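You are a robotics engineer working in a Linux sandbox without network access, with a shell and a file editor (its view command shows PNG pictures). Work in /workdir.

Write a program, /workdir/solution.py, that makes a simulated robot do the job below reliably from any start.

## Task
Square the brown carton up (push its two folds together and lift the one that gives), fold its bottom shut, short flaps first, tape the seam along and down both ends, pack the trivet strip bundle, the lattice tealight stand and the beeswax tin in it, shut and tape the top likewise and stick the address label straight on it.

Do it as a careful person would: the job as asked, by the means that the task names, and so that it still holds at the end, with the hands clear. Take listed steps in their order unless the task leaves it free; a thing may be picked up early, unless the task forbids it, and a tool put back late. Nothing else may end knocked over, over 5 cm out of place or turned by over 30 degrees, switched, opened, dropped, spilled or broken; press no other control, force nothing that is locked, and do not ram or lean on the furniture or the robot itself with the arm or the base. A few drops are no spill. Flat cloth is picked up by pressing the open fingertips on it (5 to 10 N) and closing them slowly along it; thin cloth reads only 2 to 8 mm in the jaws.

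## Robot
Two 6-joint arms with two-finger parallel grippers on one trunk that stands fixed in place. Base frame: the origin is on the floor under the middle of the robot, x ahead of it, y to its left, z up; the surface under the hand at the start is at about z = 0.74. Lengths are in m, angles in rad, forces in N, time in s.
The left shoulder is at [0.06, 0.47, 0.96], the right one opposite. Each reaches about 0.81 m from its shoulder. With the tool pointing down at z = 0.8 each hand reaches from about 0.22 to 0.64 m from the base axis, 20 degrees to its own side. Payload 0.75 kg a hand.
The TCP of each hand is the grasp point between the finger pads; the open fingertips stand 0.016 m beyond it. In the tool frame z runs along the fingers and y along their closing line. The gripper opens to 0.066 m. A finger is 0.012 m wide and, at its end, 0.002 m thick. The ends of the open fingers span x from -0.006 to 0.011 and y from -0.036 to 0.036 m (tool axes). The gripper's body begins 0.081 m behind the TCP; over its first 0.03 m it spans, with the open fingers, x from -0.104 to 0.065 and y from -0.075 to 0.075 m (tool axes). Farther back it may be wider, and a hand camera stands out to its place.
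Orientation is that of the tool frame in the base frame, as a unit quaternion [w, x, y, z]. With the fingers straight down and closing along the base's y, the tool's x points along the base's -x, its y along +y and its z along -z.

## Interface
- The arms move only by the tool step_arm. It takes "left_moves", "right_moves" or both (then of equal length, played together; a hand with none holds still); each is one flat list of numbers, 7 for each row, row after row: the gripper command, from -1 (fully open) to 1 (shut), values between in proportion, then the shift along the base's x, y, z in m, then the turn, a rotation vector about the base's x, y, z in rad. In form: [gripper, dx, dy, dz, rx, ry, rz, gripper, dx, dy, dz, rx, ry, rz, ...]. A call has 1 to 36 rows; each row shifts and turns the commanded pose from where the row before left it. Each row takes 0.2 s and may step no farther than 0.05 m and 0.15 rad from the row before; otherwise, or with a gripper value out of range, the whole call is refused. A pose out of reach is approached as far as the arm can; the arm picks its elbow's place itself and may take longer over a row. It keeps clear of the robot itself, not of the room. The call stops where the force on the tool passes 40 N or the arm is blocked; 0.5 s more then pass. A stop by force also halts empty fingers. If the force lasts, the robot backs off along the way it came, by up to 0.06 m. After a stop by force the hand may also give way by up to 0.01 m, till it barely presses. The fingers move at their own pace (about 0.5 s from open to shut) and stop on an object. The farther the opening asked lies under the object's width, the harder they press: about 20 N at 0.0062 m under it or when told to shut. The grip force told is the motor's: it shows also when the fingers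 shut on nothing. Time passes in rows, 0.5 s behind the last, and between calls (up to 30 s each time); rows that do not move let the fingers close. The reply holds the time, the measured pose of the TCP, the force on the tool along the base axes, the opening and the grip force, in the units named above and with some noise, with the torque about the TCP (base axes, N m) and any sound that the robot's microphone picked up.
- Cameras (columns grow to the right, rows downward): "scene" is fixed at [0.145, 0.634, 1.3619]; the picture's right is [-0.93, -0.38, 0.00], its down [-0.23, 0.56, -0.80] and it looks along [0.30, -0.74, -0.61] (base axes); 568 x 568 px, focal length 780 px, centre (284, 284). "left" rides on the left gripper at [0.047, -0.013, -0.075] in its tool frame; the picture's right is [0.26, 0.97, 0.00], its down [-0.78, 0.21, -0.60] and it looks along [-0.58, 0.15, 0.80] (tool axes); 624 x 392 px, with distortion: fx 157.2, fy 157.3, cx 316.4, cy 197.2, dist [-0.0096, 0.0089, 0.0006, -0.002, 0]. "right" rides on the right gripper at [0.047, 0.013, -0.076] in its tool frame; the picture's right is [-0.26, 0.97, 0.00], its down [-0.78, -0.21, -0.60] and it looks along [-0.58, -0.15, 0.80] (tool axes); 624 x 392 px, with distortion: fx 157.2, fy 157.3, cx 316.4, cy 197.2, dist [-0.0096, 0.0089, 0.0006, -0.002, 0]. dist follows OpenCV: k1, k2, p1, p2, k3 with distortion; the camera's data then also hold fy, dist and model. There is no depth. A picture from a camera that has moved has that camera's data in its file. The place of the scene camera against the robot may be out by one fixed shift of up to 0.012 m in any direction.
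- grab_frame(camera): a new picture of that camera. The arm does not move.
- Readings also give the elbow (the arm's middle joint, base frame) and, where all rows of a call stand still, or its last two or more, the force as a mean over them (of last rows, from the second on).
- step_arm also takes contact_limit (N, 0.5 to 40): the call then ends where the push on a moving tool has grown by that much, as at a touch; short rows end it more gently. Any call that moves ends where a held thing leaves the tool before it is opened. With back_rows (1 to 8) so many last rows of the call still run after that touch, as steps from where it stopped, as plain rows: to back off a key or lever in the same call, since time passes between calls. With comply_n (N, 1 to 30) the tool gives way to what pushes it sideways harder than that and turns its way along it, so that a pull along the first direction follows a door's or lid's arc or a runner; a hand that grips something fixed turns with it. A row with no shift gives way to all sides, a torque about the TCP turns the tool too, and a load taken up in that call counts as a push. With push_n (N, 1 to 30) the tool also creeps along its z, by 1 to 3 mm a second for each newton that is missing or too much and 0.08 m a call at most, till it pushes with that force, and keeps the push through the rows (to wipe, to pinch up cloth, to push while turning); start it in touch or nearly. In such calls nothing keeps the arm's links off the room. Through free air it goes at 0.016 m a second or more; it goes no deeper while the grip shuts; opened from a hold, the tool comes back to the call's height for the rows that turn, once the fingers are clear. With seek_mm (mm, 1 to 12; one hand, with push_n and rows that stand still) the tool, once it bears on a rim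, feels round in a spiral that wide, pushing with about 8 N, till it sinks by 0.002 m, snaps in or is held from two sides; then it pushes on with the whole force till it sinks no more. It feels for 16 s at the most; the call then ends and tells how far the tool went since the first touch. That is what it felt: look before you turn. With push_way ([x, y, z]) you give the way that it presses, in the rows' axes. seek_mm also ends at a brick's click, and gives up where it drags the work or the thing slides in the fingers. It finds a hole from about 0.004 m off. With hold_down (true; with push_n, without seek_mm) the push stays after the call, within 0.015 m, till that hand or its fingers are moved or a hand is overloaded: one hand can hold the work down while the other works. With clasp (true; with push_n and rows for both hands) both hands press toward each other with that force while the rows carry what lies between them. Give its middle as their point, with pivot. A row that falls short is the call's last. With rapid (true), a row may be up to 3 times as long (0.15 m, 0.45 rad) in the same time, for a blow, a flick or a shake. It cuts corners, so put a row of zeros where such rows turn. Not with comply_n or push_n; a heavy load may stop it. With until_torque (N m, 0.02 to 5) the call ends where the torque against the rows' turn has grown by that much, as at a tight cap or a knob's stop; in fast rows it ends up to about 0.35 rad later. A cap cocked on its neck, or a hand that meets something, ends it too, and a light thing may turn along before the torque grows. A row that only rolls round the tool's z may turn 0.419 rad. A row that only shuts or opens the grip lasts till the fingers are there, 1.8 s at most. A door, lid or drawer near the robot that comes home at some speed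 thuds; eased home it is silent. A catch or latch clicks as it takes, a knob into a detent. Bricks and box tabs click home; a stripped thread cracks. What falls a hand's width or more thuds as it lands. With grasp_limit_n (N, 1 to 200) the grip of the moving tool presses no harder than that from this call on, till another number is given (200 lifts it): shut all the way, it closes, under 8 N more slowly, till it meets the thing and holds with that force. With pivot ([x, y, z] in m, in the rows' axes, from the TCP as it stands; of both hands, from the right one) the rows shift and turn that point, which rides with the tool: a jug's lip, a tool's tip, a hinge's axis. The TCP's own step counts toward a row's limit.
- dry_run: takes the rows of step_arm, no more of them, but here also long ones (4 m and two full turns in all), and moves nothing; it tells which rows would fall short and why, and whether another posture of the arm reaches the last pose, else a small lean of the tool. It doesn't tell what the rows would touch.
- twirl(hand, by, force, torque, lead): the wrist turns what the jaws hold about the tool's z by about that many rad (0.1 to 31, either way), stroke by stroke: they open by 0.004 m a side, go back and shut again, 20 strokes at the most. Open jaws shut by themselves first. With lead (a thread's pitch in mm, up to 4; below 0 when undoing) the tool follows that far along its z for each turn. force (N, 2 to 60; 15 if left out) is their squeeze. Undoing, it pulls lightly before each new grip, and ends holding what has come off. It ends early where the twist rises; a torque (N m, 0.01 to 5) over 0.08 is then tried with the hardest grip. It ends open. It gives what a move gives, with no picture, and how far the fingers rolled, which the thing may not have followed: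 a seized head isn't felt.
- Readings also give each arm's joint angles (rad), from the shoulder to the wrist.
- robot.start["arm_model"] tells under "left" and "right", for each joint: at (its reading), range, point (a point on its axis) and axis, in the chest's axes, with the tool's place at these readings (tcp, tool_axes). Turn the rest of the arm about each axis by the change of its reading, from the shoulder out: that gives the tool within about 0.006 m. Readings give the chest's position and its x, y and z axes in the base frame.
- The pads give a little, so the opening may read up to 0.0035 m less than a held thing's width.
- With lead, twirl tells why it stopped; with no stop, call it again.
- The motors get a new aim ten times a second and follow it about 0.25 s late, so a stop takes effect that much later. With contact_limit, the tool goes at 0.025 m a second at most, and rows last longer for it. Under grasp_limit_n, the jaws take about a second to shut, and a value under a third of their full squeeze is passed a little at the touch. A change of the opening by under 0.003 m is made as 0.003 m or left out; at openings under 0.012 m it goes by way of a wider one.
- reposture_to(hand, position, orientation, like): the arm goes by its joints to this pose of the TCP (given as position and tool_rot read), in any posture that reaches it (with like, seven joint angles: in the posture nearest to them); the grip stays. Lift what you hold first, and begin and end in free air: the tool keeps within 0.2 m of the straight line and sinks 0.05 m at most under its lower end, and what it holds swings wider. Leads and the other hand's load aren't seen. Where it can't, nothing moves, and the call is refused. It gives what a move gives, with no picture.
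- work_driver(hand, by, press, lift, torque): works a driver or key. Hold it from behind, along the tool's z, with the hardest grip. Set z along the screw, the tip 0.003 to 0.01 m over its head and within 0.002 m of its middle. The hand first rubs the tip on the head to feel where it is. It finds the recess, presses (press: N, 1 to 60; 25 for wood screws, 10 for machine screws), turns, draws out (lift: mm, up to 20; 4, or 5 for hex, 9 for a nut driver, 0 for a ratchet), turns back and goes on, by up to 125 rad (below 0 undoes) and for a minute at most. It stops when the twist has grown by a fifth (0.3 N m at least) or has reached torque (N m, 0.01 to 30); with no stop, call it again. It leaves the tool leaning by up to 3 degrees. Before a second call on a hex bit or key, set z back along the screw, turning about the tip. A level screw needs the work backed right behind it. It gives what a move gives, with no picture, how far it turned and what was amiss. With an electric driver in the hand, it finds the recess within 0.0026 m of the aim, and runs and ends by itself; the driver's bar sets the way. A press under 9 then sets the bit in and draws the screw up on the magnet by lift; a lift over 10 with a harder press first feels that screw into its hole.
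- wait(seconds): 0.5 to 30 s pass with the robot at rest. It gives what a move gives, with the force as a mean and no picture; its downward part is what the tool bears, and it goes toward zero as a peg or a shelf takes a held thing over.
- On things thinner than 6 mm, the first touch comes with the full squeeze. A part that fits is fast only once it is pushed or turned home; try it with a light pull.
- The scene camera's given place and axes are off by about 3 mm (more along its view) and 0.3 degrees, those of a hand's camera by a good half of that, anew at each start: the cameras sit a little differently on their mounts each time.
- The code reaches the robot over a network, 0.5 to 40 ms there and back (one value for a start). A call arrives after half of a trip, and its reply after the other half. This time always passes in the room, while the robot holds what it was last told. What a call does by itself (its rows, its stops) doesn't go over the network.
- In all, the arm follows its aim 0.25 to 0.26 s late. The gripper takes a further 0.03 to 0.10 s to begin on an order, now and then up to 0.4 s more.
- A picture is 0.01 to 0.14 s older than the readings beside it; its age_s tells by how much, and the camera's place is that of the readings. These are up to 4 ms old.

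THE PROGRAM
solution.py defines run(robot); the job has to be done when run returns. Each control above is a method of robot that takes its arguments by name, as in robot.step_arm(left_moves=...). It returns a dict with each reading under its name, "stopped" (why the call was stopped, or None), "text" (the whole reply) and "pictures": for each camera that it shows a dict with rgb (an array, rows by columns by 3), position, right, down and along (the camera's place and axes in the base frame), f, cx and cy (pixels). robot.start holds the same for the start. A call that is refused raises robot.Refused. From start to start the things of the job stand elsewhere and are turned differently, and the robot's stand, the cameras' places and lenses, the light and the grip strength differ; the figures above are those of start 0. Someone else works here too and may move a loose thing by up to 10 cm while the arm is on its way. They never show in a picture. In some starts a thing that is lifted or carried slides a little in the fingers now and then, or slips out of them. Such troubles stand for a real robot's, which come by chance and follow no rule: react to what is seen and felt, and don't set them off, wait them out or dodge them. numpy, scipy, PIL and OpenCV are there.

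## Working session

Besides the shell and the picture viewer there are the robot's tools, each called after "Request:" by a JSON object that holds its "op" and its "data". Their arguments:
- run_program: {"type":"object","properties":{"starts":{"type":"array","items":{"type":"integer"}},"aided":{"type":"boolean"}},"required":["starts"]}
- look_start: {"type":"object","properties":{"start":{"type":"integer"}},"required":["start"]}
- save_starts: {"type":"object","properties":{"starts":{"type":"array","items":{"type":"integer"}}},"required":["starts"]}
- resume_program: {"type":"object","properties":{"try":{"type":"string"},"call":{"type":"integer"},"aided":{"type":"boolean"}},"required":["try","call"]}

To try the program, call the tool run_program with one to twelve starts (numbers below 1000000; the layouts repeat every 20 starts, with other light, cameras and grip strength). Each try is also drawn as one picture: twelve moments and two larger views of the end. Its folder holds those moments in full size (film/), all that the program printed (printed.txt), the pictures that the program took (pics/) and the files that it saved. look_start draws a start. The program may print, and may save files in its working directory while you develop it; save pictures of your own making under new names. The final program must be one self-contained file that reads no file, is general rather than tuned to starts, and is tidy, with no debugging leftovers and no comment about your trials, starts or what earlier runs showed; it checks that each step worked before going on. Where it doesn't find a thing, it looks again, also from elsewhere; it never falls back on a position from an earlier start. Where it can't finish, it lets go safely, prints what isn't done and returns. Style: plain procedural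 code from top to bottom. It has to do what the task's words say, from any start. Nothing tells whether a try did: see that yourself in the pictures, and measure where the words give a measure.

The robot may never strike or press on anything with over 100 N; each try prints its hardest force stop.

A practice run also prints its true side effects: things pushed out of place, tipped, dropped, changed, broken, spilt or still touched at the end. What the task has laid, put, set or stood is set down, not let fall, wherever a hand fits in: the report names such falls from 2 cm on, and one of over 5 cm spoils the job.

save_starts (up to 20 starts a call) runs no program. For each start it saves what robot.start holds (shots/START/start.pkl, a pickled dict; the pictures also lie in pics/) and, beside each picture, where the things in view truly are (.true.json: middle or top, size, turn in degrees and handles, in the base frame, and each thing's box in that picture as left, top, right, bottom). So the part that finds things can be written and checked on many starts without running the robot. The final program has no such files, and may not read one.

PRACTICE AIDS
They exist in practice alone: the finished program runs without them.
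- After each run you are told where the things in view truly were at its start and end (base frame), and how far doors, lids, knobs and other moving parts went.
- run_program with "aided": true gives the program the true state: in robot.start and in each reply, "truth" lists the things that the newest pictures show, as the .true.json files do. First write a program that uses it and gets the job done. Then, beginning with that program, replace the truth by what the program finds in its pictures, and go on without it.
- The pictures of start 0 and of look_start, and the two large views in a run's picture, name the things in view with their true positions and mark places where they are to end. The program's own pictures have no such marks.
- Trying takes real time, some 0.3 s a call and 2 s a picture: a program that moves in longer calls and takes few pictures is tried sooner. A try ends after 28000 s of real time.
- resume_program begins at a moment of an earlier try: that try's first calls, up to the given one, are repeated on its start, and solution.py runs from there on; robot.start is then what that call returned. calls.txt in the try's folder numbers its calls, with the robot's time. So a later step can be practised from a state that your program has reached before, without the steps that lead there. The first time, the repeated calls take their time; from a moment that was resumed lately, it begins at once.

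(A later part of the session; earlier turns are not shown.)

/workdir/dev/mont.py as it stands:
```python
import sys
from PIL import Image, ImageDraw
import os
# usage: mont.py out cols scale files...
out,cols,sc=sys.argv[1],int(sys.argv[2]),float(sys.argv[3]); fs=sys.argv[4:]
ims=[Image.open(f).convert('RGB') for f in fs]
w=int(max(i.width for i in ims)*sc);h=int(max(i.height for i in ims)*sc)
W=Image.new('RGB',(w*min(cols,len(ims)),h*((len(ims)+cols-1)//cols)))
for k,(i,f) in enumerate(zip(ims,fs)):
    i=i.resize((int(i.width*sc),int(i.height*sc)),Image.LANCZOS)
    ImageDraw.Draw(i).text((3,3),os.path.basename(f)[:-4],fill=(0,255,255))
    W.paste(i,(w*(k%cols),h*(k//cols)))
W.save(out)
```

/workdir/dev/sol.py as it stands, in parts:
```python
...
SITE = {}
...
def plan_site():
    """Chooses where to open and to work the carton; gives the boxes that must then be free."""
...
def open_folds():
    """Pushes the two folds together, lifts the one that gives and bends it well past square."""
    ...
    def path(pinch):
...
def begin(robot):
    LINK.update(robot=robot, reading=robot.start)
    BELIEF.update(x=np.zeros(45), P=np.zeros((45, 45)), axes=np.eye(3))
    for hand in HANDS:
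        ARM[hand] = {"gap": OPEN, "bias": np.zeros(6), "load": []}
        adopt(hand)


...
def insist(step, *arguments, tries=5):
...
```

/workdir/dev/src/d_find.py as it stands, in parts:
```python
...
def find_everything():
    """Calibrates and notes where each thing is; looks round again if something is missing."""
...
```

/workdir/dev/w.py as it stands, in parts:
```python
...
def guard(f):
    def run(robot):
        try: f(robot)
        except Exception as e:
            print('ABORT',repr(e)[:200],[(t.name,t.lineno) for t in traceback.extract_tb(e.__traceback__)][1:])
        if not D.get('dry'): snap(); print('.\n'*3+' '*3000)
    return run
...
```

Request:
{"op": "run_program", "data": {"starts": [72,73,74,75,76,77]}}

```text
start 72: the program ran to its end; ended at 344 s after 158 calls; force stops 0; side effects: none; picture: runs/121_start72/film.png
truly, at the start (base frame, m): brown carton middle [0.364, -0.141, 0.742], turned -100.0 degrees; trivet strip bundle middle [0.266, 0.237, 0.749], turned 9.0 degrees; brown carton inside top [0.321, -0.134, 0.813], turned -100.0 degrees; lattice tealight stand middle [0.446, 0.078, 0.76], turned -22.0 degrees; beeswax tin middle [0.318, 0.063, 0.75], turned 94.0 degrees; address label middle [0.44, 0.2, 0.815], turned -90.0 degrees; brown carton left wall middle [0.37, -0.107, 0.748], turned to 2.0 degrees (shut 90.0, open 0.0); brown carton left bottom flap middle [0.289, -0.092, 0.748], turned to 0.0 degrees (shut 90.0, open 0.0); brown carton front bottom flap middle [0.279, -0.126, 0.742], turned to 0.0 degrees (shut 90.0, open 0.0); brown carton left top flap middle [0.452, -0.121, 0.748], turned to 0.0 degrees (shut 90.0, open 0.0); brown carton front top flap middle [0.45, -0.156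, 0.742], turned to 0.0 degrees (shut 90.0, open 0.0); brown carton back wall middle [0.341, -0.279, 0.751], turned to 178.0 degrees (shut 90.0, open 0.0); brown carton back bottom flap middle [0.256, -0.264, 0.751], turned to 0.0 degrees (shut 90.0, open 0.0); label feeder middle [0.466, 0.2, 0.777], turned -90.0 degrees; brown carton back top flap middle [0.426, -0.294, 0.751], turned to 0.0 degrees (shut 90.0, open 0.0); leaflet middle [0.654, -0.17, 0.873], turned -90.0 degrees
truly, at the end (base frame, m): brown carton middle [0.361, -0.009, 0.742], turned -101.0 degrees; trivet strip bundle middle [0.266, 0.237, 0.749], turned 9.0 degrees; brown carton inside top [0.317, -0.001, 0.813], turned -101.0 degrees; lattice tealight stand middle [0.451, 0.11, 0.76], turned -11.0 degrees; beeswax tin middle [0.306, 0.135, 0.75], turned 53.0 degrees; address label middle [0.44, 0.2, 0.815], turned -90.0 degrees; red tape gun middle [0.369, -0.506, 0.769], turned 10.0 degrees; brown carton left bottom flap middle [0.29, 0.062, 0.794], turned to 0.4 degrees (shut 90.0, open 0.0); brown carton left wall middle [0.371, 0.046, 0.794], turned to 44.7 degrees (shut 90.0, open 0.0); label feeder middle [0.466, 0.2, 0.777], turned -90.0 degrees; brown carton left top flap middle [0.452, 0.031, 0.794], turned to 0.2 degrees (shut 90.0, open 0.0); brown carton front bottom flap middle [0.276, 0.007, 0.742], turned to 0.0 degrees (shut 90.0, open 0.0); brown carton back bottom flap middle [0.257, -0.091, 0.844], turned to 0.0 degrees (shut 90.0, open 0.0); brown carton back wall middle [0.342, -0.107, 0.844], turned to 135.3 degrees (shut 90.0, open 0.0); brown carton right top flap middle [0.412, -0.178, 0.791], turned to -0.0 degrees (shut 90.0, open 0.0); brown carton front top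 flap middle [0.445, -0.026, 0.742], turned to 0.0 degrees (shut 90.0, open 0.0)
truly, parts that move: brown carton left wall turns from 90 (shut) to 0 (open) degrees: 2 at the start, 2 to 89.9 on the way, 44.7 at the end; brown carton left bottom flap turns from 90 (shut) to 0 (open) degrees: 0 at the start, 0 to 0.4 on the way, 0.4 at the end; brown carton front bottom flap turns from 90 (shut) to 0 (open) degrees: 0 at the start, 0 to 0 on the way, 0 at the end; brown carton left top flap turns from 90 (shut) to 0 (open) degrees: 0 at the start, 0 to 0.2 on the way, 0.2 at the end; brown carton front top flap turns from 90 (shut) to 0 (open) degrees: 0 at the start, 0 to 0 on the way, 0 at the end; brown carton back wall turns from 90 (shut) to 0 (open) degrees: 178 at the start, 90.1 to 178 on the way, 135.3 at the end; brown carton back bottom flap turns from 90 (shut) to 0 (open) degrees: 0 at the start, 0 to 0 on the way, 0 at the end; brown carton back top flap turns from 90 (shut) to 0 (open) degrees: 0 at the start, 0 to 0 on the way, 0 at the end
Trying again, as the carton is not to be seen where it should be.
Trying again, as the carton is not to be seen where it should be.
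Trying again, as the carton is not to be seen where it should be.
Trying again, as the carton is not to be seen where it should be.
Stopped, as the carton is not to be seen where it should be. Not done: square the carton up, fold the bottom shut, tape the bottom, turn the carton over, pack the goods, fold the top shut, tape the top, stick the label on.

start 73: the program ran to its end; ended at 1524 s after 731 calls; force stops 0; side effects: none; picture: runs/121_start73/film.png
truly, at the start (base frame, m): brown carton middle [0.407, -0.123, 0.742], turned -82.0 degrees; trivet strip bundle middle [0.331, 0.087, 0.749], turned 123.0 degrees; brown carton inside top [0.363, -0.129, 0.813], turned -82.0 degrees; lattice tealight stand middle [0.489, 0.054, 0.76], turned 38.0 degrees; beeswax tin middle [0.438, 0.152, 0.75], turned 96.0 degrees; address label middle [0.579, 0.166, 0.815], turned -86.0 degrees; brown carton left wall middle [0.403, -0.088, 0.748], turned to 2.0 degrees (shut 90.0, open 0.0); brown carton left bottom flap middle [0.321, -0.099, 0.748], turned to 0.0 degrees (shut 90.0, open 0.0); brown carton front bottom flap middle [0.322, -0.135, 0.742], turned to 0.0 degrees (shut 90.0, open 0.0); brown carton back wall middle [0.426, -0.262, 0.751], turned to 178.0 degrees (shut 90.0, open 0.0); brown carton left top flap middle [0.484, -0.077, 0.748], turned to 0.0 degrees (shut 90.0, open 0.0); brown carton front top flap middle [0.493, -0.111, 0.742], turned to 0.0 degrees (shut 90.0, open 0.0); brown carton back bottom flap middle [0.341, -0.273, 0.751], turned to 0.0 degrees (shut 90.0, open 0.0); brown carton back top flap middle [0.512, -0.25, 0.751], turned to 0.0 degrees (shut 90.0, open 0.0); brown carton right wall middle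 [0.431, -0.297, 0.744], turned to 2.0 degrees (shut 90.0, open 0.0); brown carton right bottom flap middle [0.349, -0.308, 0.744], turned to -0.0 degrees (shut 90.0, open 0.0)
truly, at the end (base frame, m): brown carton middle [0.39, -0.17, 0.792], turned -88.0 degrees; address label middle [0.343, -0.172, 0.845], turned -179.0 degrees; red tape gun middle [0.491, -0.493, 0.769], turned 1.0 degrees; brown carton right top flap middle [0.32, -0.245, 0.839], turned to 90.0 degrees (shut 90.0, open 0.0); brown carton right wall middle [0.321, -0.28, 0.792], turned to 89.2 degrees (shut 90.0, open 0.0); brown carton front top flap middle [0.354, -0.172, 0.843], turned to 90.3 degrees (shut 90.0, open 0.0); brown carton back top flap middle [0.282, -0.175, 0.843], turned to 90.3 degrees (shut 90.0, open 0.0); brown carton back wall middle [0.246, -0.177, 0.792], turned to 90.8 degrees (shut 90.0, open 0.0)
truly, parts that move: brown carton left wall turns from 90 (shut) to 0 (open) degrees: 2 at the start, 2 to 135 on the way, 89.2 at the end; brown carton left bottom flap turns from 90 (shut) to 0 (open) degrees: 0 at the start, 0 to 139.7 on the way, 89.7 at the end; brown carton front bottom flap turns from 90 (shut) to 0 (open) degrees: 0 at the start, -0.5 to 90.4 on the way, 90 at the end; brown carton back wall turns from 90 (shut) to 0 (open) degrees: 178 at the start, 45 to 178 on the way, 90.8 at the end; brown carton left top flap turns from 90 (shut) to 0 (open) degrees: 0 at the start, 0 to 139.5 on the way, 90 at the end; brown carton front top flap turns from 90 (shut) to 0 (open) degrees: 0 at the start, -102.1 to 90.4 on the way, 90.3 at the end; brown carton back bottom flap turns from 90 (shut) to 0 (open) degrees: 0 at the start, 0 to 90.3 on the way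, 90 at the end; brown carton back top flap turns from 90 (shut) to 0 (open) degrees: 0 at the start, -89.7 to 90.4 on the way, 90.3 at the end

start 74: the program ran to its end; ended at 1488 s after 754 calls; force stops 0; side effects: none; picture: runs/121_start74/film.png
truly, at the start (base frame, m): brown carton middle [0.368, -0.193, 0.742], turned -118.0 degrees; trivet strip bundle middle [0.332, 0.172, 0.749], turned 73.0 degrees; brown carton inside top [0.328, -0.173, 0.813], turned -118.0 degrees; lattice tealight stand middle [0.528, -0.091, 0.76], turned 83.0 degrees; beeswax tin middle [0.304, 0.017, 0.75], turned 30.0 degrees; address label middle [0.515, 0.091, 0.815], turned -73.0 degrees; label feeder middle [0.54, 0.098, 0.777], turned -73.0 degrees; brown carton left bottom flap middle [0.311, -0.124, 0.748], turned to 0.0 degrees (shut 90.0, open 0.0); brown carton left wall middle [0.384, -0.162, 0.748], turned to 2.0 degrees (shut 90.0, open 0.0); brown carton front bottom flap middle [0.291, -0.153, 0.742], turned to 0.0 degrees (shut 90.0, open 0.0); brown carton back wall middle [0.303, -0.317, 0.751], turned to 178.0 degrees (shut 90.0, open 0.0); brown carton back bottom flap middle [0.227, -0.277, 0.751], turned to 0.0 degrees (shut 90.0, open 0.0); brown carton left top flap middle [0.457, -0.2, 0.748], turned to 0.0 degrees (shut 90.0, open 0.0); brown carton front top flap middle [0.444, -0.233, 0.742], turned to 0.0 degrees (shut 90.0, open 0.0); brown carton back top flap middle [0.38, -0.357, 0.751], turned to 0.0 degrees (shut 90.0, open 0.0); brown carton right wall middle [0.287, -0.349, 0.744], turned to 2.0 degrees (shut 90.0, open 0.0)
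truly, at the end (base frame, m): brown carton middle [0.385, -0.177, 0.792], turned -89.0 degrees; address label middle [0.337, -0.18, 0.845], turned -179.0 degrees; red tape gun middle [0.379, -0.554, 0.769], turned 9.0 degrees; brown carton right top flap middle [0.314, -0.25, 0.839], turned to 90.0 degrees (shut 90.0, open 0.0); brown carton right wall middle [0.315, -0.286, 0.792], turned to 89.3 degrees (shut 90.0, open 0.0); brown carton front top flap middle [0.349, -0.177, 0.843], turned to 90.3 degrees (shut 90.0, open 0.0); brown carton back top flap middle [0.277, -0.18, 0.843], turned to 90.3 degrees (shut 90.0, open 0.0); brown carton back wall middle [0.241, -0.181, 0.792], turned to 90.7 degrees (shut 90.0, open 0.0); leaflet middle [0.704, -0.25, 0.873], turned -87.0 degrees
truly, parts that move: brown carton left bottom flap turns from 90 (shut) to 0 (open) degrees: 0 at the start, 0 to 140.1 on the way, 89.7 at the end; brown carton left wall turns from 90 (shut) to 0 (open) degrees: 2 at the start, 2 to 135 on the way, 89.3 at the end; brown carton front bottom flap turns from 90 (shut) to 0 (open) degrees: 0 at the start, 0 to 90.4 on the way, 90 at the end; brown carton back wall turns from 90 (shut) to 0 (open) degrees: 178 at the start, 45 to 178 on the way, 90.7 at the end; brown carton back bottom flap turns from 90 (shut) to 0 (open) degrees: 0 at the start, 0 to 90.4 on the way, 90 at the end; brown carton left top flap turns from 90 (shut) to 0 (open) degrees: 0 at the start, 0 to 140.2 on the way, 90 at the end; brown carton front top flap turns from 90 (shut) to 0 (open) degrees: 0 at the start, -100.5 to 90.4 on the way, 90.3 at the end; brown carton back top flap turns from 90 (shut) to 0 (open) degrees: 0 at the start, -88 to 90.4 on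 the way, 90.3 at the end

start 75: the program ran to its end; ended at 2089 s after 921 calls; force stops 0; side effects: order light on the floor; order light was dropped, not set down; picture: runs/121_start75/film.png
truly, at the start (base frame, m): brown carton middle [0.34, -0.105, 0.742], turned -87.0 degrees; trivet strip bundle middle [0.396, 0.238, 0.749], turned 41.0 degrees; brown carton inside top [0.295, -0.108, 0.813], turned -87.0 degrees; lattice tealight stand middle [0.342, 0.079, 0.76], turned 33.0 degrees; beeswax tin middle [0.599, 0.096, 0.75], turned 4.0 degrees; address label middle [0.54, 0.242, 0.815], turned -106.0 degrees; brown carton left wall middle [0.338, -0.07, 0.748], turned to 2.0 degrees (shut 90.0, open 0.0); brown carton left bottom flap middle [0.255, -0.074, 0.748], turned to 0.0 degrees (shut 90.0, open 0.0); brown carton front bottom flap middle [0.253, -0.11, 0.742], turned to 0.0 degrees (shut 90.0, open 0.0); label feeder middle [0.565, 0.235, 0.777], turned -106.0 degrees; brown carton left top flap middle [0.42, -0.066, 0.748], turned to 0.0 degrees (shut 90.0, open 0.0); brown carton back wall middle [0.347, -0.245, 0.751], turned to 178.0 degrees (shut 90.0, open 0.0); brown carton front top flap middle [0.426, -0.101, 0.742], turned to 0.0 degrees (shut 90.0, open 0.0); brown carton back bottom flap middle [0.261, -0.249, 0.751], turned to 0.0 degrees (shut 90.0, open 0.0); brown carton back top flap middle [0.433, -0.241, 0.751], turned to 0.0 degrees (shut 90.0, open 0.0); leaflet middle [0.731, -0.184, 0.873], turned -81.0 degrees
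truly, at the end (base frame, m): brown carton middle [0.39, -0.166, 0.792], turned -90.0 degrees; trivet strip bundle middle [0.342, -0.187, 0.757], turned -89.0 degrees; brown carton inside top [0.318, -0.167, 0.748], turned -90.0 degrees; beeswax tin middle [0.285, -0.125, 0.757], turned -150.0 degrees; address label middle [0.54, 0.242, 0.815], turned -106.0 degrees; brown carton left top flap middle [0.318, -0.061, 0.875], turned to 0.0 degrees (shut 90.0, open 0.0); brown carton right top flap middle [0.319, -0.274, 0.875], turned to 0.2 degrees (shut 90.0, open 0.0); brown carton right wall middle [0.319, -0.274, 0.792], turned to 89.3 degrees (shut 90.0, open 0.0); brown carton left wall middle [0.318, -0.061, 0.792], turned to 89.3 degrees (shut 90.0, open 0.0); brown carton front top flap middle [0.421, -0.166, 0.861], turned to -59.7 degrees (shut 90.0, open 0.0); brown carton back top flap middle [0.218, -0.169, 0.864], turned to -53.3 degrees (shut 90.0, open 0.0); brown carton right bottom flap middle [0.318, -0.239, 0.745], turned to 89.8 degrees (shut 90.0, open 0.0); label feeder middle [0.565, 0.235, 0.777], turned -106.0 degrees; brown carton back wall middle [0.246, -0.169, 0.792], turned to 90.7 degrees (shut 90.0, open 0.0)
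truly, parts that move: brown carton left wall turns from 90 (shut) to 0 (open) degrees: 2 at the start, 2 to 135 on the way, 89.3 at the end; brown carton left bottom flap turns from 90 (shut) to 0 (open) degrees: 0 at the start, 0 to 139.7 on the way, 89.7 at the end; brown carton front bottom flap turns from 90 (shut) to 0 (open) degrees: 0 at the start, -0.8 to 90.4 on the way, 90.1 at the end; brown carton left top flap turns from 90 (shut) to 0 (open) degrees: 0 at the start, 0 to 0 on the way, 0 at the end; brown carton back wall turns from 90 (shut) to 0 (open) degrees: 178 at the start, 45 to 178 on the way, 90.7 at the end; brown carton front top flap turns from 90 (shut) to 0 (open) degrees: 0 at the start, -100.8 to 1.6 on the way, -59.7 at the end; brown carton back bottom flap turns from 90 (shut) to 0 (open) degrees: 0 at the start, 0 to 90.3 on the way, 90.1 at the end; brown carton back top flap turns from 90 (shut) to 0 (open) degrees: 0 at the start, -90.5 to 3 on the way, -53.3 at the end
Trying again, as the stand is lost.
Trying again, as the stand is lost.
Trying again, as the stand is lost.
Trying again, as the stand is lost.
Stopped, as the stand is lost. Not done: pack the goods, fold the top shut, tape the top, stick the label on.

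start 76: the program ran to its end; ended at 1596 s after 807 calls; force stops 0; side effects: none; picture: runs/121_start76/film.png
truly, at the start (base frame, m): brown carton middle [0.437, -0.248, 0.742], turned -90.0 degrees; trivet strip bundle middle [0.352, -0.036, 0.749], turned 100.0 degrees; brown carton inside top [0.392, -0.248, 0.813], turned -90.0 degrees; lattice tealight stand middle [0.453, -0.083, 0.76], turned -161.0 degrees; beeswax tin middle [0.267, -0.069, 0.75], turned 131.0 degrees; address label middle [0.5, 0.076, 0.815], turned -108.0 degrees; label feeder middle [0.525, 0.068, 0.777], turned -108.0 degrees; brown carton back bottom flap middle [0.35, -0.388, 0.751], turned to 0.0 degrees (shut 90.0, open 0.0); brown carton front bottom flap middle [0.35, -0.248, 0.742], turned to 0.0 degrees (shut 90.0, open 0.0); brown carton left bottom flap middle [0.354, -0.213, 0.748], turned to 0.0 degrees (shut 90.0, open 0.0); brown carton right bottom flap middle [0.354, -0.423, 0.744], turned to -0.0 degrees (shut 90.0, open 0.0); brown carton back wall middle [0.437, -0.388, 0.751], turned to 178.0 degrees (shut 90.0, open 0.0); brown carton left wall middle [0.437, -0.213, 0.748], turned to 2.0 degrees (shut 90.0, open 0.0); brown carton right wall middle [0.437, -0.423, 0.744], turned to 2.0 degrees (shut 90.0, open 0.0); brown carton back top flap middle [0.523, -0.388, 0.751], turned to 0.0 degrees (shut 90.0, open 0.0); brown carton left top flap middle [0.519, -0.213, 0.748], turned to 0.0 degrees (shut 90.0, open 0.0)
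truly, at the end (base frame, m): brown carton middle [0.397, -0.17, 0.792], turned -87.0 degrees; address label middle [0.351, -0.171, 0.845], turned -177.0 degrees; brown carton right top flap middle [0.329, -0.245, 0.839], turned to 90.0 degrees (shut 90.0, open 0.0); red tape gun middle [0.392, -0.618, 0.769], turned 7.0 degrees; brown carton right wall middle [0.331, -0.281, 0.792], turned to 89.7 degrees (shut 90.0, open 0.0); brown carton front top flap middle [0.361, -0.172, 0.843], turned to 90.3 degrees (shut 90.0, open 0.0); brown carton back top flap middle [0.289, -0.176, 0.843], turned to 90.3 degrees (shut 90.0, open 0.0); leaflet middle [0.702, -0.293, 0.873], turned -87.0 degrees; brown carton back wall middle [0.253, -0.178, 0.792], turned to 90.3 degrees (shut 90.0, open 0.0); brown carton left top flap middle [0.321, -0.103, 0.839], turned to 90.0 degrees (shut 90.0, open 0.0)
truly, parts that move: brown carton back bottom flap turns from 90 (shut) to 0 (open) degrees: 0 at the start, 0 to 90.4 on the way, 90 at the end; brown carton front bottom flap turns from 90 (shut) to 0 (open) degrees: 0 at the start, -1.1 to 90.4 on the way, 90 at the end; brown carton left bottom flap turns from 90 (shut) to 0 (open) degrees: 0 at the start, 0 to 139.7 on the way, 89.7 at the end; brown carton right bottom flap turns from 90 (shut) to 0 (open) degrees: -0 at the start, -0 to 140.3 on the way, 89.7 at the end; brown carton back wall turns from 90 (shut) to 0 (open) degrees: 178 at the start, 45 to 178 on the way, 90.3 at the end; brown carton left wall turns from 90 (shut) to 0 (open) degrees: 2 at the start, 2 to 135 on the way, 89.7 at the end; brown carton right wall turns from 90 (shut) to 0 (open) degrees: 2 at the start, 2 to 135 on the way, 89.7 at the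 end; brown carton back top flap turns from 90 (shut) to 0 (open) degrees: 0 at the start, -89.6 to 90.4 on the way, 90.3 at the end

start 77: the program ran to its end; ended at 1549 s after 779 calls; force stops 0; side effects: none; picture: runs/121_start77/film.png
truly, at the start (base frame, m): trivet strip bundle middle [0.381, -0.038, 0.749], turned 165.0 degrees; brown carton inside top [0.381, -0.227, 0.813], turned -100.0 degrees; lattice tealight stand middle [0.28, 0.053, 0.76], turned 52.0 degrees; beeswax tin middle [0.517, -0.075, 0.75], turned -5.0 degrees; address label middle [0.529, 0.078, 0.815], turned -65.0 degrees; brown carton back top flap middle [0.485, -0.389, 0.751], turned to 0.0 degrees (shut 90.0, open 0.0); brown carton back wall middle [0.4, -0.373, 0.751], turned to 178.0 degrees (shut 90.0, open 0.0); brown carton front top flap middle [0.51, -0.251, 0.742], turned to 0.0 degrees (shut 90.0, open 0.0); brown carton left top flap middle [0.513, -0.216, 0.748], turned to 0.0 degrees (shut 90.0, open 0.0); brown carton left wall middle [0.431, -0.201, 0.748], turned to 2.0 degrees (shut 90.0, open 0.0); brown carton back bottom flap middle [0.315, -0.358, 0.751], turned to 0.0 degrees (shut 90.0, open 0.0); brown carton front bottom flap middle [0.34, -0.22, 0.742], turned to 0.0 degrees (shut 90.0, open 0.0); leaflet middle [0.706, -0.311, 0.873], turned -94.0 degrees; brown carton left bottom flap middle [0.35, -0.186, 0.748], turned to 0.0 degrees (shut 90.0, open 0.0); red tape gun middle [0.381, -0.575, 0.769], turned 7.0 degrees; label feeder middle [0.552, 0.089, 0.777], turned -65.0 degrees
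truly, at the end (base frame, m): brown carton middle [0.387, -0.171, 0.792], turned -86.0 degrees; address label middle [0.341, -0.173, 0.845], turned -176.0 degrees; red tape gun middle [0.385, -0.58, 0.769], turned 6.0 degrees; brown carton right top flap middle [0.32, -0.247, 0.839], turned to 90.0 degrees (shut 90.0, open 0.0); brown carton right wall middle [0.322, -0.283, 0.792], turned to 89.3 degrees (shut 90.0, open 0.0); brown carton front top flap middle [0.352, -0.173, 0.843], turned to 90.3 degrees (shut 90.0, open 0.0); brown carton back top flap middle [0.28, -0.179, 0.843], turned to 90.3 degrees (shut 90.0, open 0.0); leaflet middle [0.706, -0.311, 0.873], turned -94.0 degrees; brown carton back wall middle [0.244, -0.181, 0.792], turned to 90.7 degrees (shut 90.0, open 0.0)
truly, parts that move: brown carton back top flap turns from 90 (shut) to 0 (open) degrees: 0 at the start, -92.1 to 90.4 on the way, 90.3 at the end; brown carton back wall turns from 90 (shut) to 0 (open) degrees: 178 at the start, 45 to 178 on the way, 90.7 at the end; brown carton front top flap turns from 90 (shut) to 0 (open) degrees: 0 at the start, -99.3 to 90.3 on the way, 90.3 at the end; brown carton left top flap turns from 90 (shut) to 0 (open) degrees: 0 at the start, 0 to 139.9 on the way, 90 at the end; brown carton left wall turns from 90 (shut) to 0 (open) degrees: 2 at the start, 2 to 135 on the way, 89.3 at the end; brown carton back bottom flap turns from 90 (shut) to 0 (open) degrees: 0 at the start, 0 to 90.4 on the way, 90 at the end; brown carton front bottom flap turns from 90 (shut) to 0 (open) degrees: 0 at the start, -1.3 to 90.4 on the way, 90 at the end; brown carton left bottom flap turns from 90 (shut) to 0 (open) degrees: 0 at the start, 0 to 139.3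 on the way, 89.7 at the end
```

```bash
cd /workdir; for s in 72 73 74 75 76 77; do echo "== $s"; cat runs/121_start$s/printed.txt | cut -c1-220; done; cat dev/ends.py; python3 dev/ends.py 121 72 73 74 75 76 77
```

```text
== 72
Trying again, as the carton is not to be seen where it should be.
Trying again, as the carton is not to be seen where it should be.
Trying again, as the carton is not to be seen where it should be.
Trying again, as the carton is not to be seen where it should be.
Stopped, as the carton is not to be seen where it should be. Not done: square the carton up, fold the bottom shut, tape the bottom, turn the carton over, pack the goods, fold the top shut, tape the top, stick the label o
== 73
== 74
== 75
Trying again, as the stand is lost.
Trying again, as the stand is lost.
Trying again, as the stand is lost.
Trying again, as the stand is lost.
Stopped, as the stand is lost. Not done: pack the goods, fold the top shut, tape the top, stick the label on.
== 76
== 77
"""montage of a run's starts: bottom tape (scene or hand picture) and the last pictures"""
import sys,glob,cv2,numpy as np
run=int(sys.argv[1]); rows=[]
for s in sys.argv[2:]:
    d=f'/workdir/runs/{run:03d}_start{s}'; f=cv2.imread(d+'/film.png'); last=sorted(glob.glob(d+'/film/*.png'))[-1]
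    a=cv2.resize(cv2.imread(last),(330,330),interpolation=cv2.INTER_AREA)
    P=sorted(glob.glob(d+'/pics/*_[lr]*.png'),key=lambda p:int(p.split('/')[-1].split('_')[0]))
    b=[cv2.resize(cv2.imread(p),(525,330),interpolation=cv2.INTER_AREA) for p in P[-2:]]
    r=np.hstack([a]+b); cv2.putText(r,s,(5,20),0,0.7,(0,255,255),2); rows.append(r)
cv2.imwrite('/tmp/m.png',np.vstack(rows))
```

View /workdir/runs/121_start72/film.png

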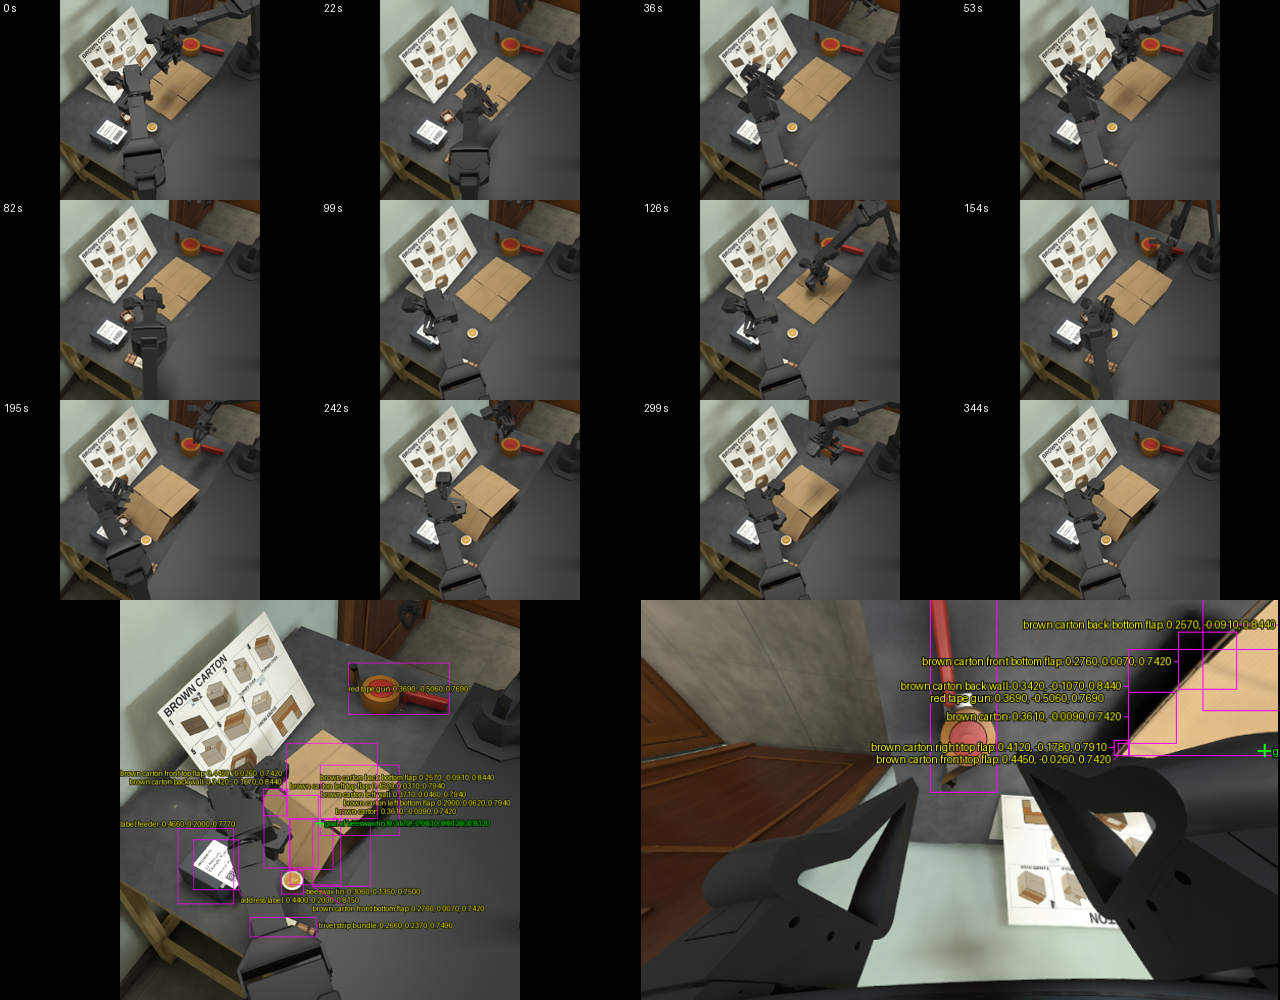

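```bash
cd /workdir; cat runs/121_start72/calls.txt | awk '{printf "%s:%s%s ", $1,$2,($4=="step_arm"?"":substr($4,1,1))}'; echo; ls runs/121_start72/pics | grep png | tr '\n' ' '; ls runs/121_start72/film; sed -n 300,406p dev/src/c_vision.py
```

```text
1:4.4 2:7.3 3:7.3g 4:11.3 5:11.3g 6:14.5 7:14.5g 8:17.7 9:17.7g 10:22.4 11:22.4g 12:22.5g 13:24.7 14:28.4 15:28.5g 16:36.2 17:37.0 18:37.0g 19:41.8 20:41.8g 21:46.9 22:47.0g 23:49.8 24:49.8g 25:52.6 26:52.6g 27:52.7g 28:55.7 29:75.3 30:80.1 31:81.6 32:81.6g 33:82.4 34:83.1 35:84.7 36:87.0 37:87.9 38:89.6 39:90.5 40:91.7 41:93.6 42:96.5 43:98.1 44:98.9 45:101.8 46:101.8g 47:104.3 48:105.4 49:109.2 50:110.1 51:112.2 52:112.2g 53:113.5 54:118.2 55:118.2g 56:120.7 57:121.8 58:125.5 59:126.5 60:128.5 61:128.5g 62:137.6 63:138.5 64:138.5g 65:138.6g 66:141.7 67:142.4 68:143.2 69:143.9 70:144.6 71:145.7 72:146.8 73:148.2 74:149.5 75:150.6 76:151.9 77:153.2 78:154.2 79:155.9 80:156.8 81:158.1 82:159.7 83:161.2 84:162.7 85:164.2 86:165.4 87:166.3 88:168.2 89:171.9 90:175.4w 91:178.4 92:179.9 93:179.9g 94:180.0g 95:194.9 96:195.6 97:196.9 98:197.7r 99:199.4 100:200.1 101:201.7 102:202.5r 103:206.7 104:206.7g 105:206.8g 106:216.4 107:217.1 108:218.4 109:219.1r 110:220.6 111:221.4 112:222.3 113:223.0r 114:224.7 115:224.7g 116:224.8g 117:241.9 118:244.0 119:244.1g 120:244.1g 121:251.8 122:252.6 123:254.3 124:255.0r 125:256.8 126:257.7 127:260.6 128:261.3r 129:267.4 130:267.4g 131:267.5g 132:284.1 133:286.0 134:286.0g 135:286.1g 136:293.9 137:294.6 138:296.4 139:297.1r 140:298.6 141:299.3 142:302.2 143:303.0r 144:309.1 145:309.1g 146:309.2g 147:325.8 148:327.8 149:327.8g 150:327.8g 151:335.4 152:336.1 153:337.6 154:338.4r 155:340.1 156:340.8 157:343.7 158:344.4r 
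000_left.png 000_right.png 000_scene.png 004_left.png 006_left.png 009_left.png 011_left.png 014_left.png 015_scene.png 019_right.png 023_right.png 026_right.png 029_right.png 031_right.png 034_right.png 035_scene.png 042_left.png 059_right.png 067_right.png 071_right.png 078_right.png 082_left.png 083_right.png 115_left.png 116_right.png 128_left.png 129_right.png 140_left.png 141_right.png 145_left.png 146_right.png 157_left.png 158_right.png 162_left.png 163_right.png 174_left.png 175_right.png 179_left.png 180_right.png 00_0s.png
01_22s.png
02_36s.png
03_53s.png
04_82s.png
05_99s.png
06_126s.png
07_154s.png
08_195s.png
09_242s.png
10_299s.png
11_344s.png
    for flap, angle in (flaps or {}).items():
        x[FLAPS][flap] = angle


def doubt(slide=0.004, yaw=1.5, corner=0.0, flaps=None, rise=0.0005, tilt=0.2):
    """Widens the belief by how far the carton may have got from what is expected."""
    angles = [(flaps or {}).get(flap, 0.2) for flap in range(8)]
    if carton()[3][4] > 80:
        corner, angles[4:] = 0, [0.1] * 4
    spread = vec(slide, slide, rise, *np.radians([tilt, tilt, yaw]), corner, *angles)
    BELIEF["P"][CARTON, CARTON] += np.diag(spread ** 2)


def observe(picture):
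    """Improves the belief by the carton's edges in a picture, if they fit; gives the fit."""
    def relative(x):
        eye, axes = camera_pose(picture, x)
        p, R, corner, flaps = carton(x)
        return (p - eye) @ axes, axes.T @ R, np.r_[corner, flaps]

    def change(x):
        p, R, shape = relative(x)
        return np.r_[p - start[0], turn_between(start[1], R), shape - start[2]]

    def model(y):
        shape = start[2] + y[6:]
        return carton_boxes(start[0] + y[:3], rotation(y[3:6]) @ start[1], shape[0], shape[1:])

    x, P = BELIEF["x"], BELIEF["P"]
    start = relative(x)
    H = np.array([change(x + 1e-4 * e) / 1e-4 for e in np.eye(len(x))]).T
    C = H @ P @ H.T + np.diag(vec(*[0.0007] * 3, *[0.003] * 3, 0.1, *[0.4] * 8) ** 2)
    fit = max((fit_edges(picture, picture["card"], CARTON_EDGES, model, C) for _ in range(2)),
              key=lambda f: f["score"])
    if fit["share"] < 0.5 or fit["score"] < 12:
        return {**fit, "score": 0}
    gain = P @ H.T @ np.linalg.inv(C)
    left = np.linalg.inv(np.linalg.inv(C) + fit["information"])
    BELIEF.update(x=x + gain @ fit["y"], P=P - gain @ (C - left) @ gain.T)
    return fit


def explain(pictures, guesses=((NIL, 0),)):
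    """Tries shifts and turns of the carton, each with the pictures in both orders, and keeps the best.

    Gives the share of the carton's outline that the pictures then show, and a score.
    """
    start, outcomes = dict(BELIEF), []
    for (offset, turn), order in itertools.product(guesses, (pictures, pictures[::-1])[:len(pictures)]):
        BELIEF.update(start, x=start["x"].copy())
        expect(carton()[0] + offset, about(Z, turn) @ carton()[1])
        fits = [observe(picture) for picture in order]
        share = np.average([fit["share"] for fit in fits], weights=[fit["outline"] for fit in fits])
        score = sum(fit["score"] for fit in fits)
        outcomes.append((share * (score > 0), score, dict(BELIEF)))
    share, score, belief = max(outcomes, key=lambda outcome: outcome[0] ** 2 * outcome[1])
    BELIEF.update(belief)
    return share, score


def brown_places(pictures, far):
    """The shifts and turns of the carton by which most of it falls on brown pixels."""
    p = carton()[0]
    points = placed(CARTON_EDGES, carton_boxes(*carton()))[::4] - p
    widest = 48 if carton()[2] > 10 else 80
    offsets, turns = patch(NIL, 0.121, far, 0.01).reshape(-1, 3), range(-widest, widest + 1, 8)
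    merits = np.zeros((len(turns), len(offsets)))
    for picture in pictures:
        eye, axes = camera_pose(picture)
        worth = picture["clear"] * (3 * cv2.dilate(picture["card"], np.ones((5, 5))) - 2)
        for k, turn in enumerate(turns):
            rays = (p + offsets[:, None] + points @ about(Z, turn).T - eye) @ axes
            merits[k] += (lookup(worth, project(picture, rays)) * in_frame(picture, rays)).mean(1)
    guesses = []
    for _ in range(4):
        k, best = np.unravel_index(merits.argmax(), merits.shape)
        guesses.append((offsets[best], turns[k]))
        merits[max(k - 1, 0):k + 2, np.linalg.norm(offsets - offsets[best], axis=1) < 0.025] = -np.inf
    return guesses


def upper_flaps():
    """The numbers of the flaps on top, the long ones first; none while the carton lies."""
    up = carton()[1][2, 2]
    return [flap + 4 * (up < 0) for flap in (0, 2, 1, 3) if abs(up) > 0.8]


def flap_angle(flap, pictures):
    """The angle at which the edges of a flap fit the pictures best."""
    p, R, corner, flaps = carton()
    box, place, direction = edge_points(PANELS[flap + 4][None], 0.005)
    edges = [column[place[:, 1] > 0.01 - FLAP / 2] for column in (box + flap + 4, place, direction)]
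    angles = np.r_[flaps[flap], -60:111:2]
    merits = 6.0 * np.exp(-((angles - flaps[flap]) / 15) ** 2)
    for picture in pictures:
        eye = camera_pose(picture)
        robot = seen_from(robot_boxes(picture), *eye)
        for k, angle in enumerate(angles):
            flaps[flap] = angle
            boxes = seen_from(carton_boxes(p, R, corner, flaps), *eye)
            chosen, points, across, weights = in_sight(picture, edges, boxes, robot)
            if len(chosen):
                profiles = edge_profiles(picture, picture["card"], boxes, points, across, 4)[0]
                merits[k] += ((profiles * np.exp(-np.arange(-4, 5) ** 2 / 5)).max(1) - 0.07) @ weights
    return angles[merits.argmax()]
```

```bash
cd /workdir; sed -n 140,245p dev/src/d_find.py; cat > solution.py <<'E'
import sys; sys.path.insert(0,'/workdir/dev')
from w import *
def main(robot):
    begin(robot); sol.find_everything(); insist(sol.make_room, plan_site()); print(SITE); sol.open_folds()
run=guard(main)
E
```

```text
    grid, found = patch(*area, cell), []
    for (lie, (handle, roll)), yaw in itertools.product(GUN_LIES.items(), range(-180, 180, 6)):
        merit = share("red", handle, yaw) * share("card", roll, yaw)
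        found.append((merit.max() / 0.35, grid.reshape(-1, 3)[merit.argmax()], yaw, lie))
    return max(found, key=lambda seen: seen[0])


def lying(yaw):
    """The axes of the carton when it lies on its front wall."""
    return np.column_stack([compass(yaw), -Z, compass(yaw + 90)])


def calibrate(pictures):
    """Finds the flat carton, either way round, and fits the arms and cameras to it."""
    _, place, yaw = best_match("carton", pictures, (vec(0.35, -0.22, 0), 0.2, 0.3), 0.006, LOOKS["carton"][2])
    prior = np.diag(RIG_SPREAD ** -2)
    for hand in HANDS:
        J = jacobian(hand, vec(*HOME[hand], 0, 1.5, 0))
        prior[ZERO[hand], ZERO[hand]] += J.T @ J / 0.012 ** 2
    outcomes = []
    for turn in (0, 180):
        BELIEF.update(x=np.zeros(45))
        expect(place + (TABLE + CARD + WIDTH * sin(2) / 2) * Z, lying(yaw + turn), 2)
        for _ in range(2):
            BELIEF["P"] = np.pad(np.linalg.inv(prior), (0, 15))
            doubt(0.015, 3, rise=0.0002, tilt=0.05)
            scores = [observe(picture)["score"] for picture in pictures]
        outcomes.append((sum(scores), np.count_nonzero(scores), dict(BELIEF)))
    _, fitted, belief = max(outcomes, key=lambda outcome: outcome[0])
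    BELIEF.update(belief)
    return fitted >= 7


THING = {}
LIE = {}


def find_everything():
    """Calibrates and notes where each thing is; looks round again if something is missing."""
    pictures, wanted = [], (*GOODS, "label", "leaflet", "gun")
    for turn in (0, 0.15):
        pictures += survey(turn)
        if calibrate(pictures):
            found = {name: locate(name, pictures) for name in wanted}
            THING.update({name: seen[1:] for name, seen in found.items() if seen[0] > 1})
            if len(THING) == len(wanted):
                SITE["gun"] = THING["gun"]
                return
    raise RuntimeError(f"found only {list(THING)}")


def fit_carton(pictures, far=0.121):
    """Fits the carton to pictures, searching round if it is not in its place; tells how well it fits."""
    before = dict(BELIEF)
    share = explain(pictures)[0]
    if share < 0.68:
        near = dict(BELIEF)
        BELIEF.update(before, P=before["P"].copy())
        doubt(0.01, 4)
        widened = BELIEF["P"]
        if explain(pictures, [(NIL, 0), *brown_places(pictures, far)])[0] > max(share + 0.06, 0.55):
            before["P"] = widened
        elif share > 0.42:
            BELIEF.update(near)
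        else:
            BELIEF.update(before)
            return 0
    for flap in upper_flaps():
        uncovered = flap % 2 == 0 or carton()[3][upper_flaps()[:2]].min() < 30
        if uncovered and before["P"].diagonal()[FLAPS][flap] > 9:
            BELIEF["x"][FLAPS][flap] = flap_angle(flap, pictures)
    BELIEF.update(x=np.r_[before["x"][:CARTON.start], BELIEF["x"][CARTON]], P=before["P"])
    return explain(pictures)[0]


def look(*cameras, unless=None, far=0.121, **doubts):
    """Brings the belief about the carton up to date and gives the pictures.

    unless is the place, axes and corner angle that the carton has if the last step failed.
    """
    pictures = [take(camera) for camera in cameras or HANDS]
    other = {**BELIEF, "x": BELIEF["x"].copy(), "P": BELIEF["P"].copy()}
    doubt(**doubts)
    share = fit_carton(pictures, far)
    if share < 0.68 and unless:
        first = dict(BELIEF)
        BELIEF.update(other)
        expect(*unless[:3])
        doubt(0.01, 4)
        if fit_carton(pictures) > share:
            raise RuntimeError("the carton has stayed as it was")
        BELIEF.update(first)
    if not share:
        raise RuntimeError("the carton is not to be seen where it should be")
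    return pictures


def look_from_above():
    """Finds the carton and its flaps again after a mishap."""
    views = {hand: (SITE["spot"] + vec(0, 0.2 * SIDE[hand], 1.06), frame(-Z - 0.8 * SIDE[hand] * Y, Z), OPEN)
             for hand in HANDS}
    reach({hand: [view] for hand, view in views.items()})
    unsure = [flap for flap in upper_flaps() if carton()[3][flap] < 88]
    look(far=0.35, slide=0.01, yaw=5, corner=3 * (carton()[2] > 10), flaps=dict.fromkeys(unsure, 6))
```

Request:
{"op": "run_program", "data": {"starts": [72], "aided": true}}

```text
start 72: the program ran to its end; ended at 181 s after 97 calls; force stops 0; side effects: none; picture: runs/122_start72/film.png
truly, at the start (base frame, m): brown carton middle [0.364, -0.141, 0.742], turned -100.0 degrees; trivet strip bundle middle [0.266, 0.237, 0.749], turned 9.0 degrees; brown carton inside top [0.321, -0.134, 0.813], turned -100.0 degrees; lattice tealight stand middle [0.446, 0.078, 0.76], turned -22.0 degrees; beeswax tin middle [0.318, 0.063, 0.75], turned 94.0 degrees; address label middle [0.44, 0.2, 0.815], turned -90.0 degrees; brown carton left wall middle [0.37, -0.107, 0.748], turned to 2.0 degrees (shut 90.0, open 0.0); brown carton left bottom flap middle [0.289, -0.092, 0.748], turned to 0.0 degrees (shut 90.0, open 0.0); brown carton front bottom flap middle [0.279, -0.126, 0.742], turned to 0.0 degrees (shut 90.0, open 0.0); brown carton left top flap middle [0.452, -0.121, 0.748], turned to 0.0 degrees (shut 90.0, open 0.0); brown carton front top flap middle [0.45, -0.156, 0.742], turned to 0.0 degrees (shut 90.0, open 0.0); brown carton back wall middle [0.341, -0.279, 0.751], turned to 178.0 degrees (shut 90.0, open 0.0); brown carton back bottom flap middle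 [0.256, -0.264, 0.751], turned to 0.0 degrees (shut 90.0, open 0.0); label feeder middle [0.466, 0.2, 0.777], turned -90.0 degrees; brown carton back top flap middle [0.426, -0.294, 0.751], turned to 0.0 degrees (shut 90.0, open 0.0); leaflet middle [0.654, -0.17, 0.873], turned -90.0 degrees
truly, at the end (base frame, m): brown carton middle [0.366, -0.01, 0.742], turned -102.0 degrees; trivet strip bundle middle [0.266, 0.237, 0.749], turned 9.0 degrees; brown carton inside top [0.322, 0.0, 0.813], turned -102.0 degrees; lattice tealight stand middle [0.45, 0.109, 0.76], turned -12.0 degrees; beeswax tin middle [0.307, 0.137, 0.75], turned 52.0 degrees; address label middle [0.44, 0.2, 0.815], turned -90.0 degrees; brown carton left wall middle [0.379, 0.05, 0.798], turned to 49.7 degrees (shut 90.0, open 0.0); brown carton left bottom flap middle [0.298, 0.068, 0.798], turned to 0.7 degrees (shut 90.0, open 0.0); brown carton left top flap middle [0.459, 0.033, 0.798], turned to 0.1 degrees (shut 90.0, open 0.0); label feeder middle [0.466, 0.2, 0.777], turned -90.0 degrees; brown carton back wall middle [0.346, -0.098, 0.852], turned to 130.3 degrees (shut 90.0, open 0.0); brown carton back bottom flap middle [0.262, -0.079, 0.852], turned to 0.0 degrees (shut 90.0, open 0.0); brown carton back top flap middle [0.431, -0.116, 0.852], turned to 0.0 degrees (shut 90.0, open 0.0); brown carton right wall middle [0.333, -0.158, 0.796], turned to 49.7 degrees (shut 90.0, open 0.0); brown carton front bottom flap middle [0.281, 0.009, 0.742], turned to 0.1 degrees (shut 90.0, open 0.0); brown carton right top flap middle [0.414, -0.175, 0.796], turned to -0.0 degrees (shut 90.0, open 0.0)
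truly, parts that move: brown carton left wall turns from 90 (shut) to 0 (open) degrees: 2 at the start, 2 to 88.2 on the way, 49.7 at the end; brown carton left bottom flap turns from 90 (shut) to 0 (open) degrees: 0 at the start, 0 to 0.7 on the way, 0.7 at the end; brown carton front bottom flap turns from 90 (shut) to 0 (open) degrees: 0 at the start, 0 to 0.1 on the way, 0.1 at the end; brown carton left top flap turns from 90 (shut) to 0 (open) degrees: 0 at the start, 0 to 0.1 on the way, 0.1 at the end; brown carton front top flap turns from 90 (shut) to 0 (open) degrees: 0 at the start, 0 to 0 on the way, 0 at the end; brown carton back wall turns from 90 (shut) to 0 (open) degrees: 178 at the start, 91.8 to 178 on the way, 130.3 at the end; brown carton back bottom flap turns from 90 (shut) to 0 (open) degrees: 0 at the start, 0 to 0 on the way, 0 at the end; brown carton back top flap turns from 90 (shut) to 0 (open) degrees: 0 at the start, 0 to 0 on the way, 0 at the end
```

```bash
cd /workdir; cut -c1-220 runs/122_start72/printed.txt | head -50; python3 dev/mont.py /tmp/m.png 2 1 runs/121_start72/pics/{082_left,083_right,115_left,116_right}.png
```

```text
align [-3.  1.  0.] -0.1 worst 0.0016
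MARK find_everything call 28 t 55.7
   put left tin from [0.32  0.065 0.762] to [0.303 0.089 0.762] ok
MARK carry:tin -> True call 43 t 96.3
MARK make_room call 43 t 96.3
{'gun': (array([ 0.278, -0.537,  0.   ]), np.int64(11)), 'spot': array([ 0.32, -0.16,  0.  ]), 'flat': (array([ 0.32, -0.19,  0.  ]), -8)}
drag n=46 (0.349 -0.209 0.746) yaw -100 c 2 f 0 0 0 0 0 0 0 -0 | err -1 1 -1 a 0.1 c 0
drag n=52 (0.330 -0.197 0.746) yaw -100 c 2 f 0 0 -0 0 0 0 0 -0 | err -2 1 -1 a 0.3 c 0
drag n=55 (0.330 -0.197 0.746) yaw -100 c 2 f 0 0 -0 0 0 0 0 -0 | err -1 1 -1 a 0.7 c 0
drag n=61 (0.326 -0.196 0.746) yaw -100 c 2 f 0 0 -0 0 -0 0 0 -0 | err -2 1 -1 a 0.7 c 0
MARK drag call 61 t 126.3
open_folds n=65 (0.325 -0.196 0.746) yaw -101 c 2 f 0 0 -1 -0 -1 0 0 -1 | err -2 1 -1 a 0.8 c 0
   height [('left', np.float64(0.1), np.float64(0.7401), 7.4), ('right', np.float64(4.8), np.float64(0.74), 3.8)]
   height [('left', np.float64(0.1), np.float64(0.7401), 7.1), ('right', np.float64(6.9), np.float64(0.74), 3.0)]
   height [('left', np.float64(0.1), np.float64(0.7401), 9.7), ('right', np.float64(6.2), np.float64(0.74), 1.7)]
   fold 10 [('left', np.float64(0.1), np.float64(-3.4)), ('right', np.float64(6.5), np.float64(-1.2))]
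   fold 14 [('left', np.float64(0.1), np.float64(-1.6)), ('right', np.float64(18.8), np.float64(-1.1))]
   arc 12 [('left', array([-0., -1., -0.])), ('right', array([ 0., -1., -0.]))]
   arc 20 [('left', array([ 3.,  1., -0.])), ('right', array([ 1., -2., -0.]))]
   arc 35 [('left', array([12.,  7., -0.])), ('right', array([ 4., -2., -2.]))]
   arc 50 [('left', array([12.,  7., -0.])), ('right', array([2., 2., 0.]))]
   arc 65 [('left', array([12.,  7., -0.])), ('right', array([ 1.,  3., -0.]))]
   arc 80 [('left', array([12.,  7., -0.])), ('right', array([0., 3., 0.]))]
open_folds n=97 (0.337 -0.136 0.813) yaw -101 c 83 f 0 0 -1 -0 -1 0 0 -1 | err -16 -82 16 a 1.7 c 33
ABORT RuntimeError('the carton is not to be seen where it should be') [('main', 4), ('g', 112), ('open_folds', 1670), ('dlook', 73), ('look', 1067)]
.
.
.
                                                                                                                                                                                                                            
```

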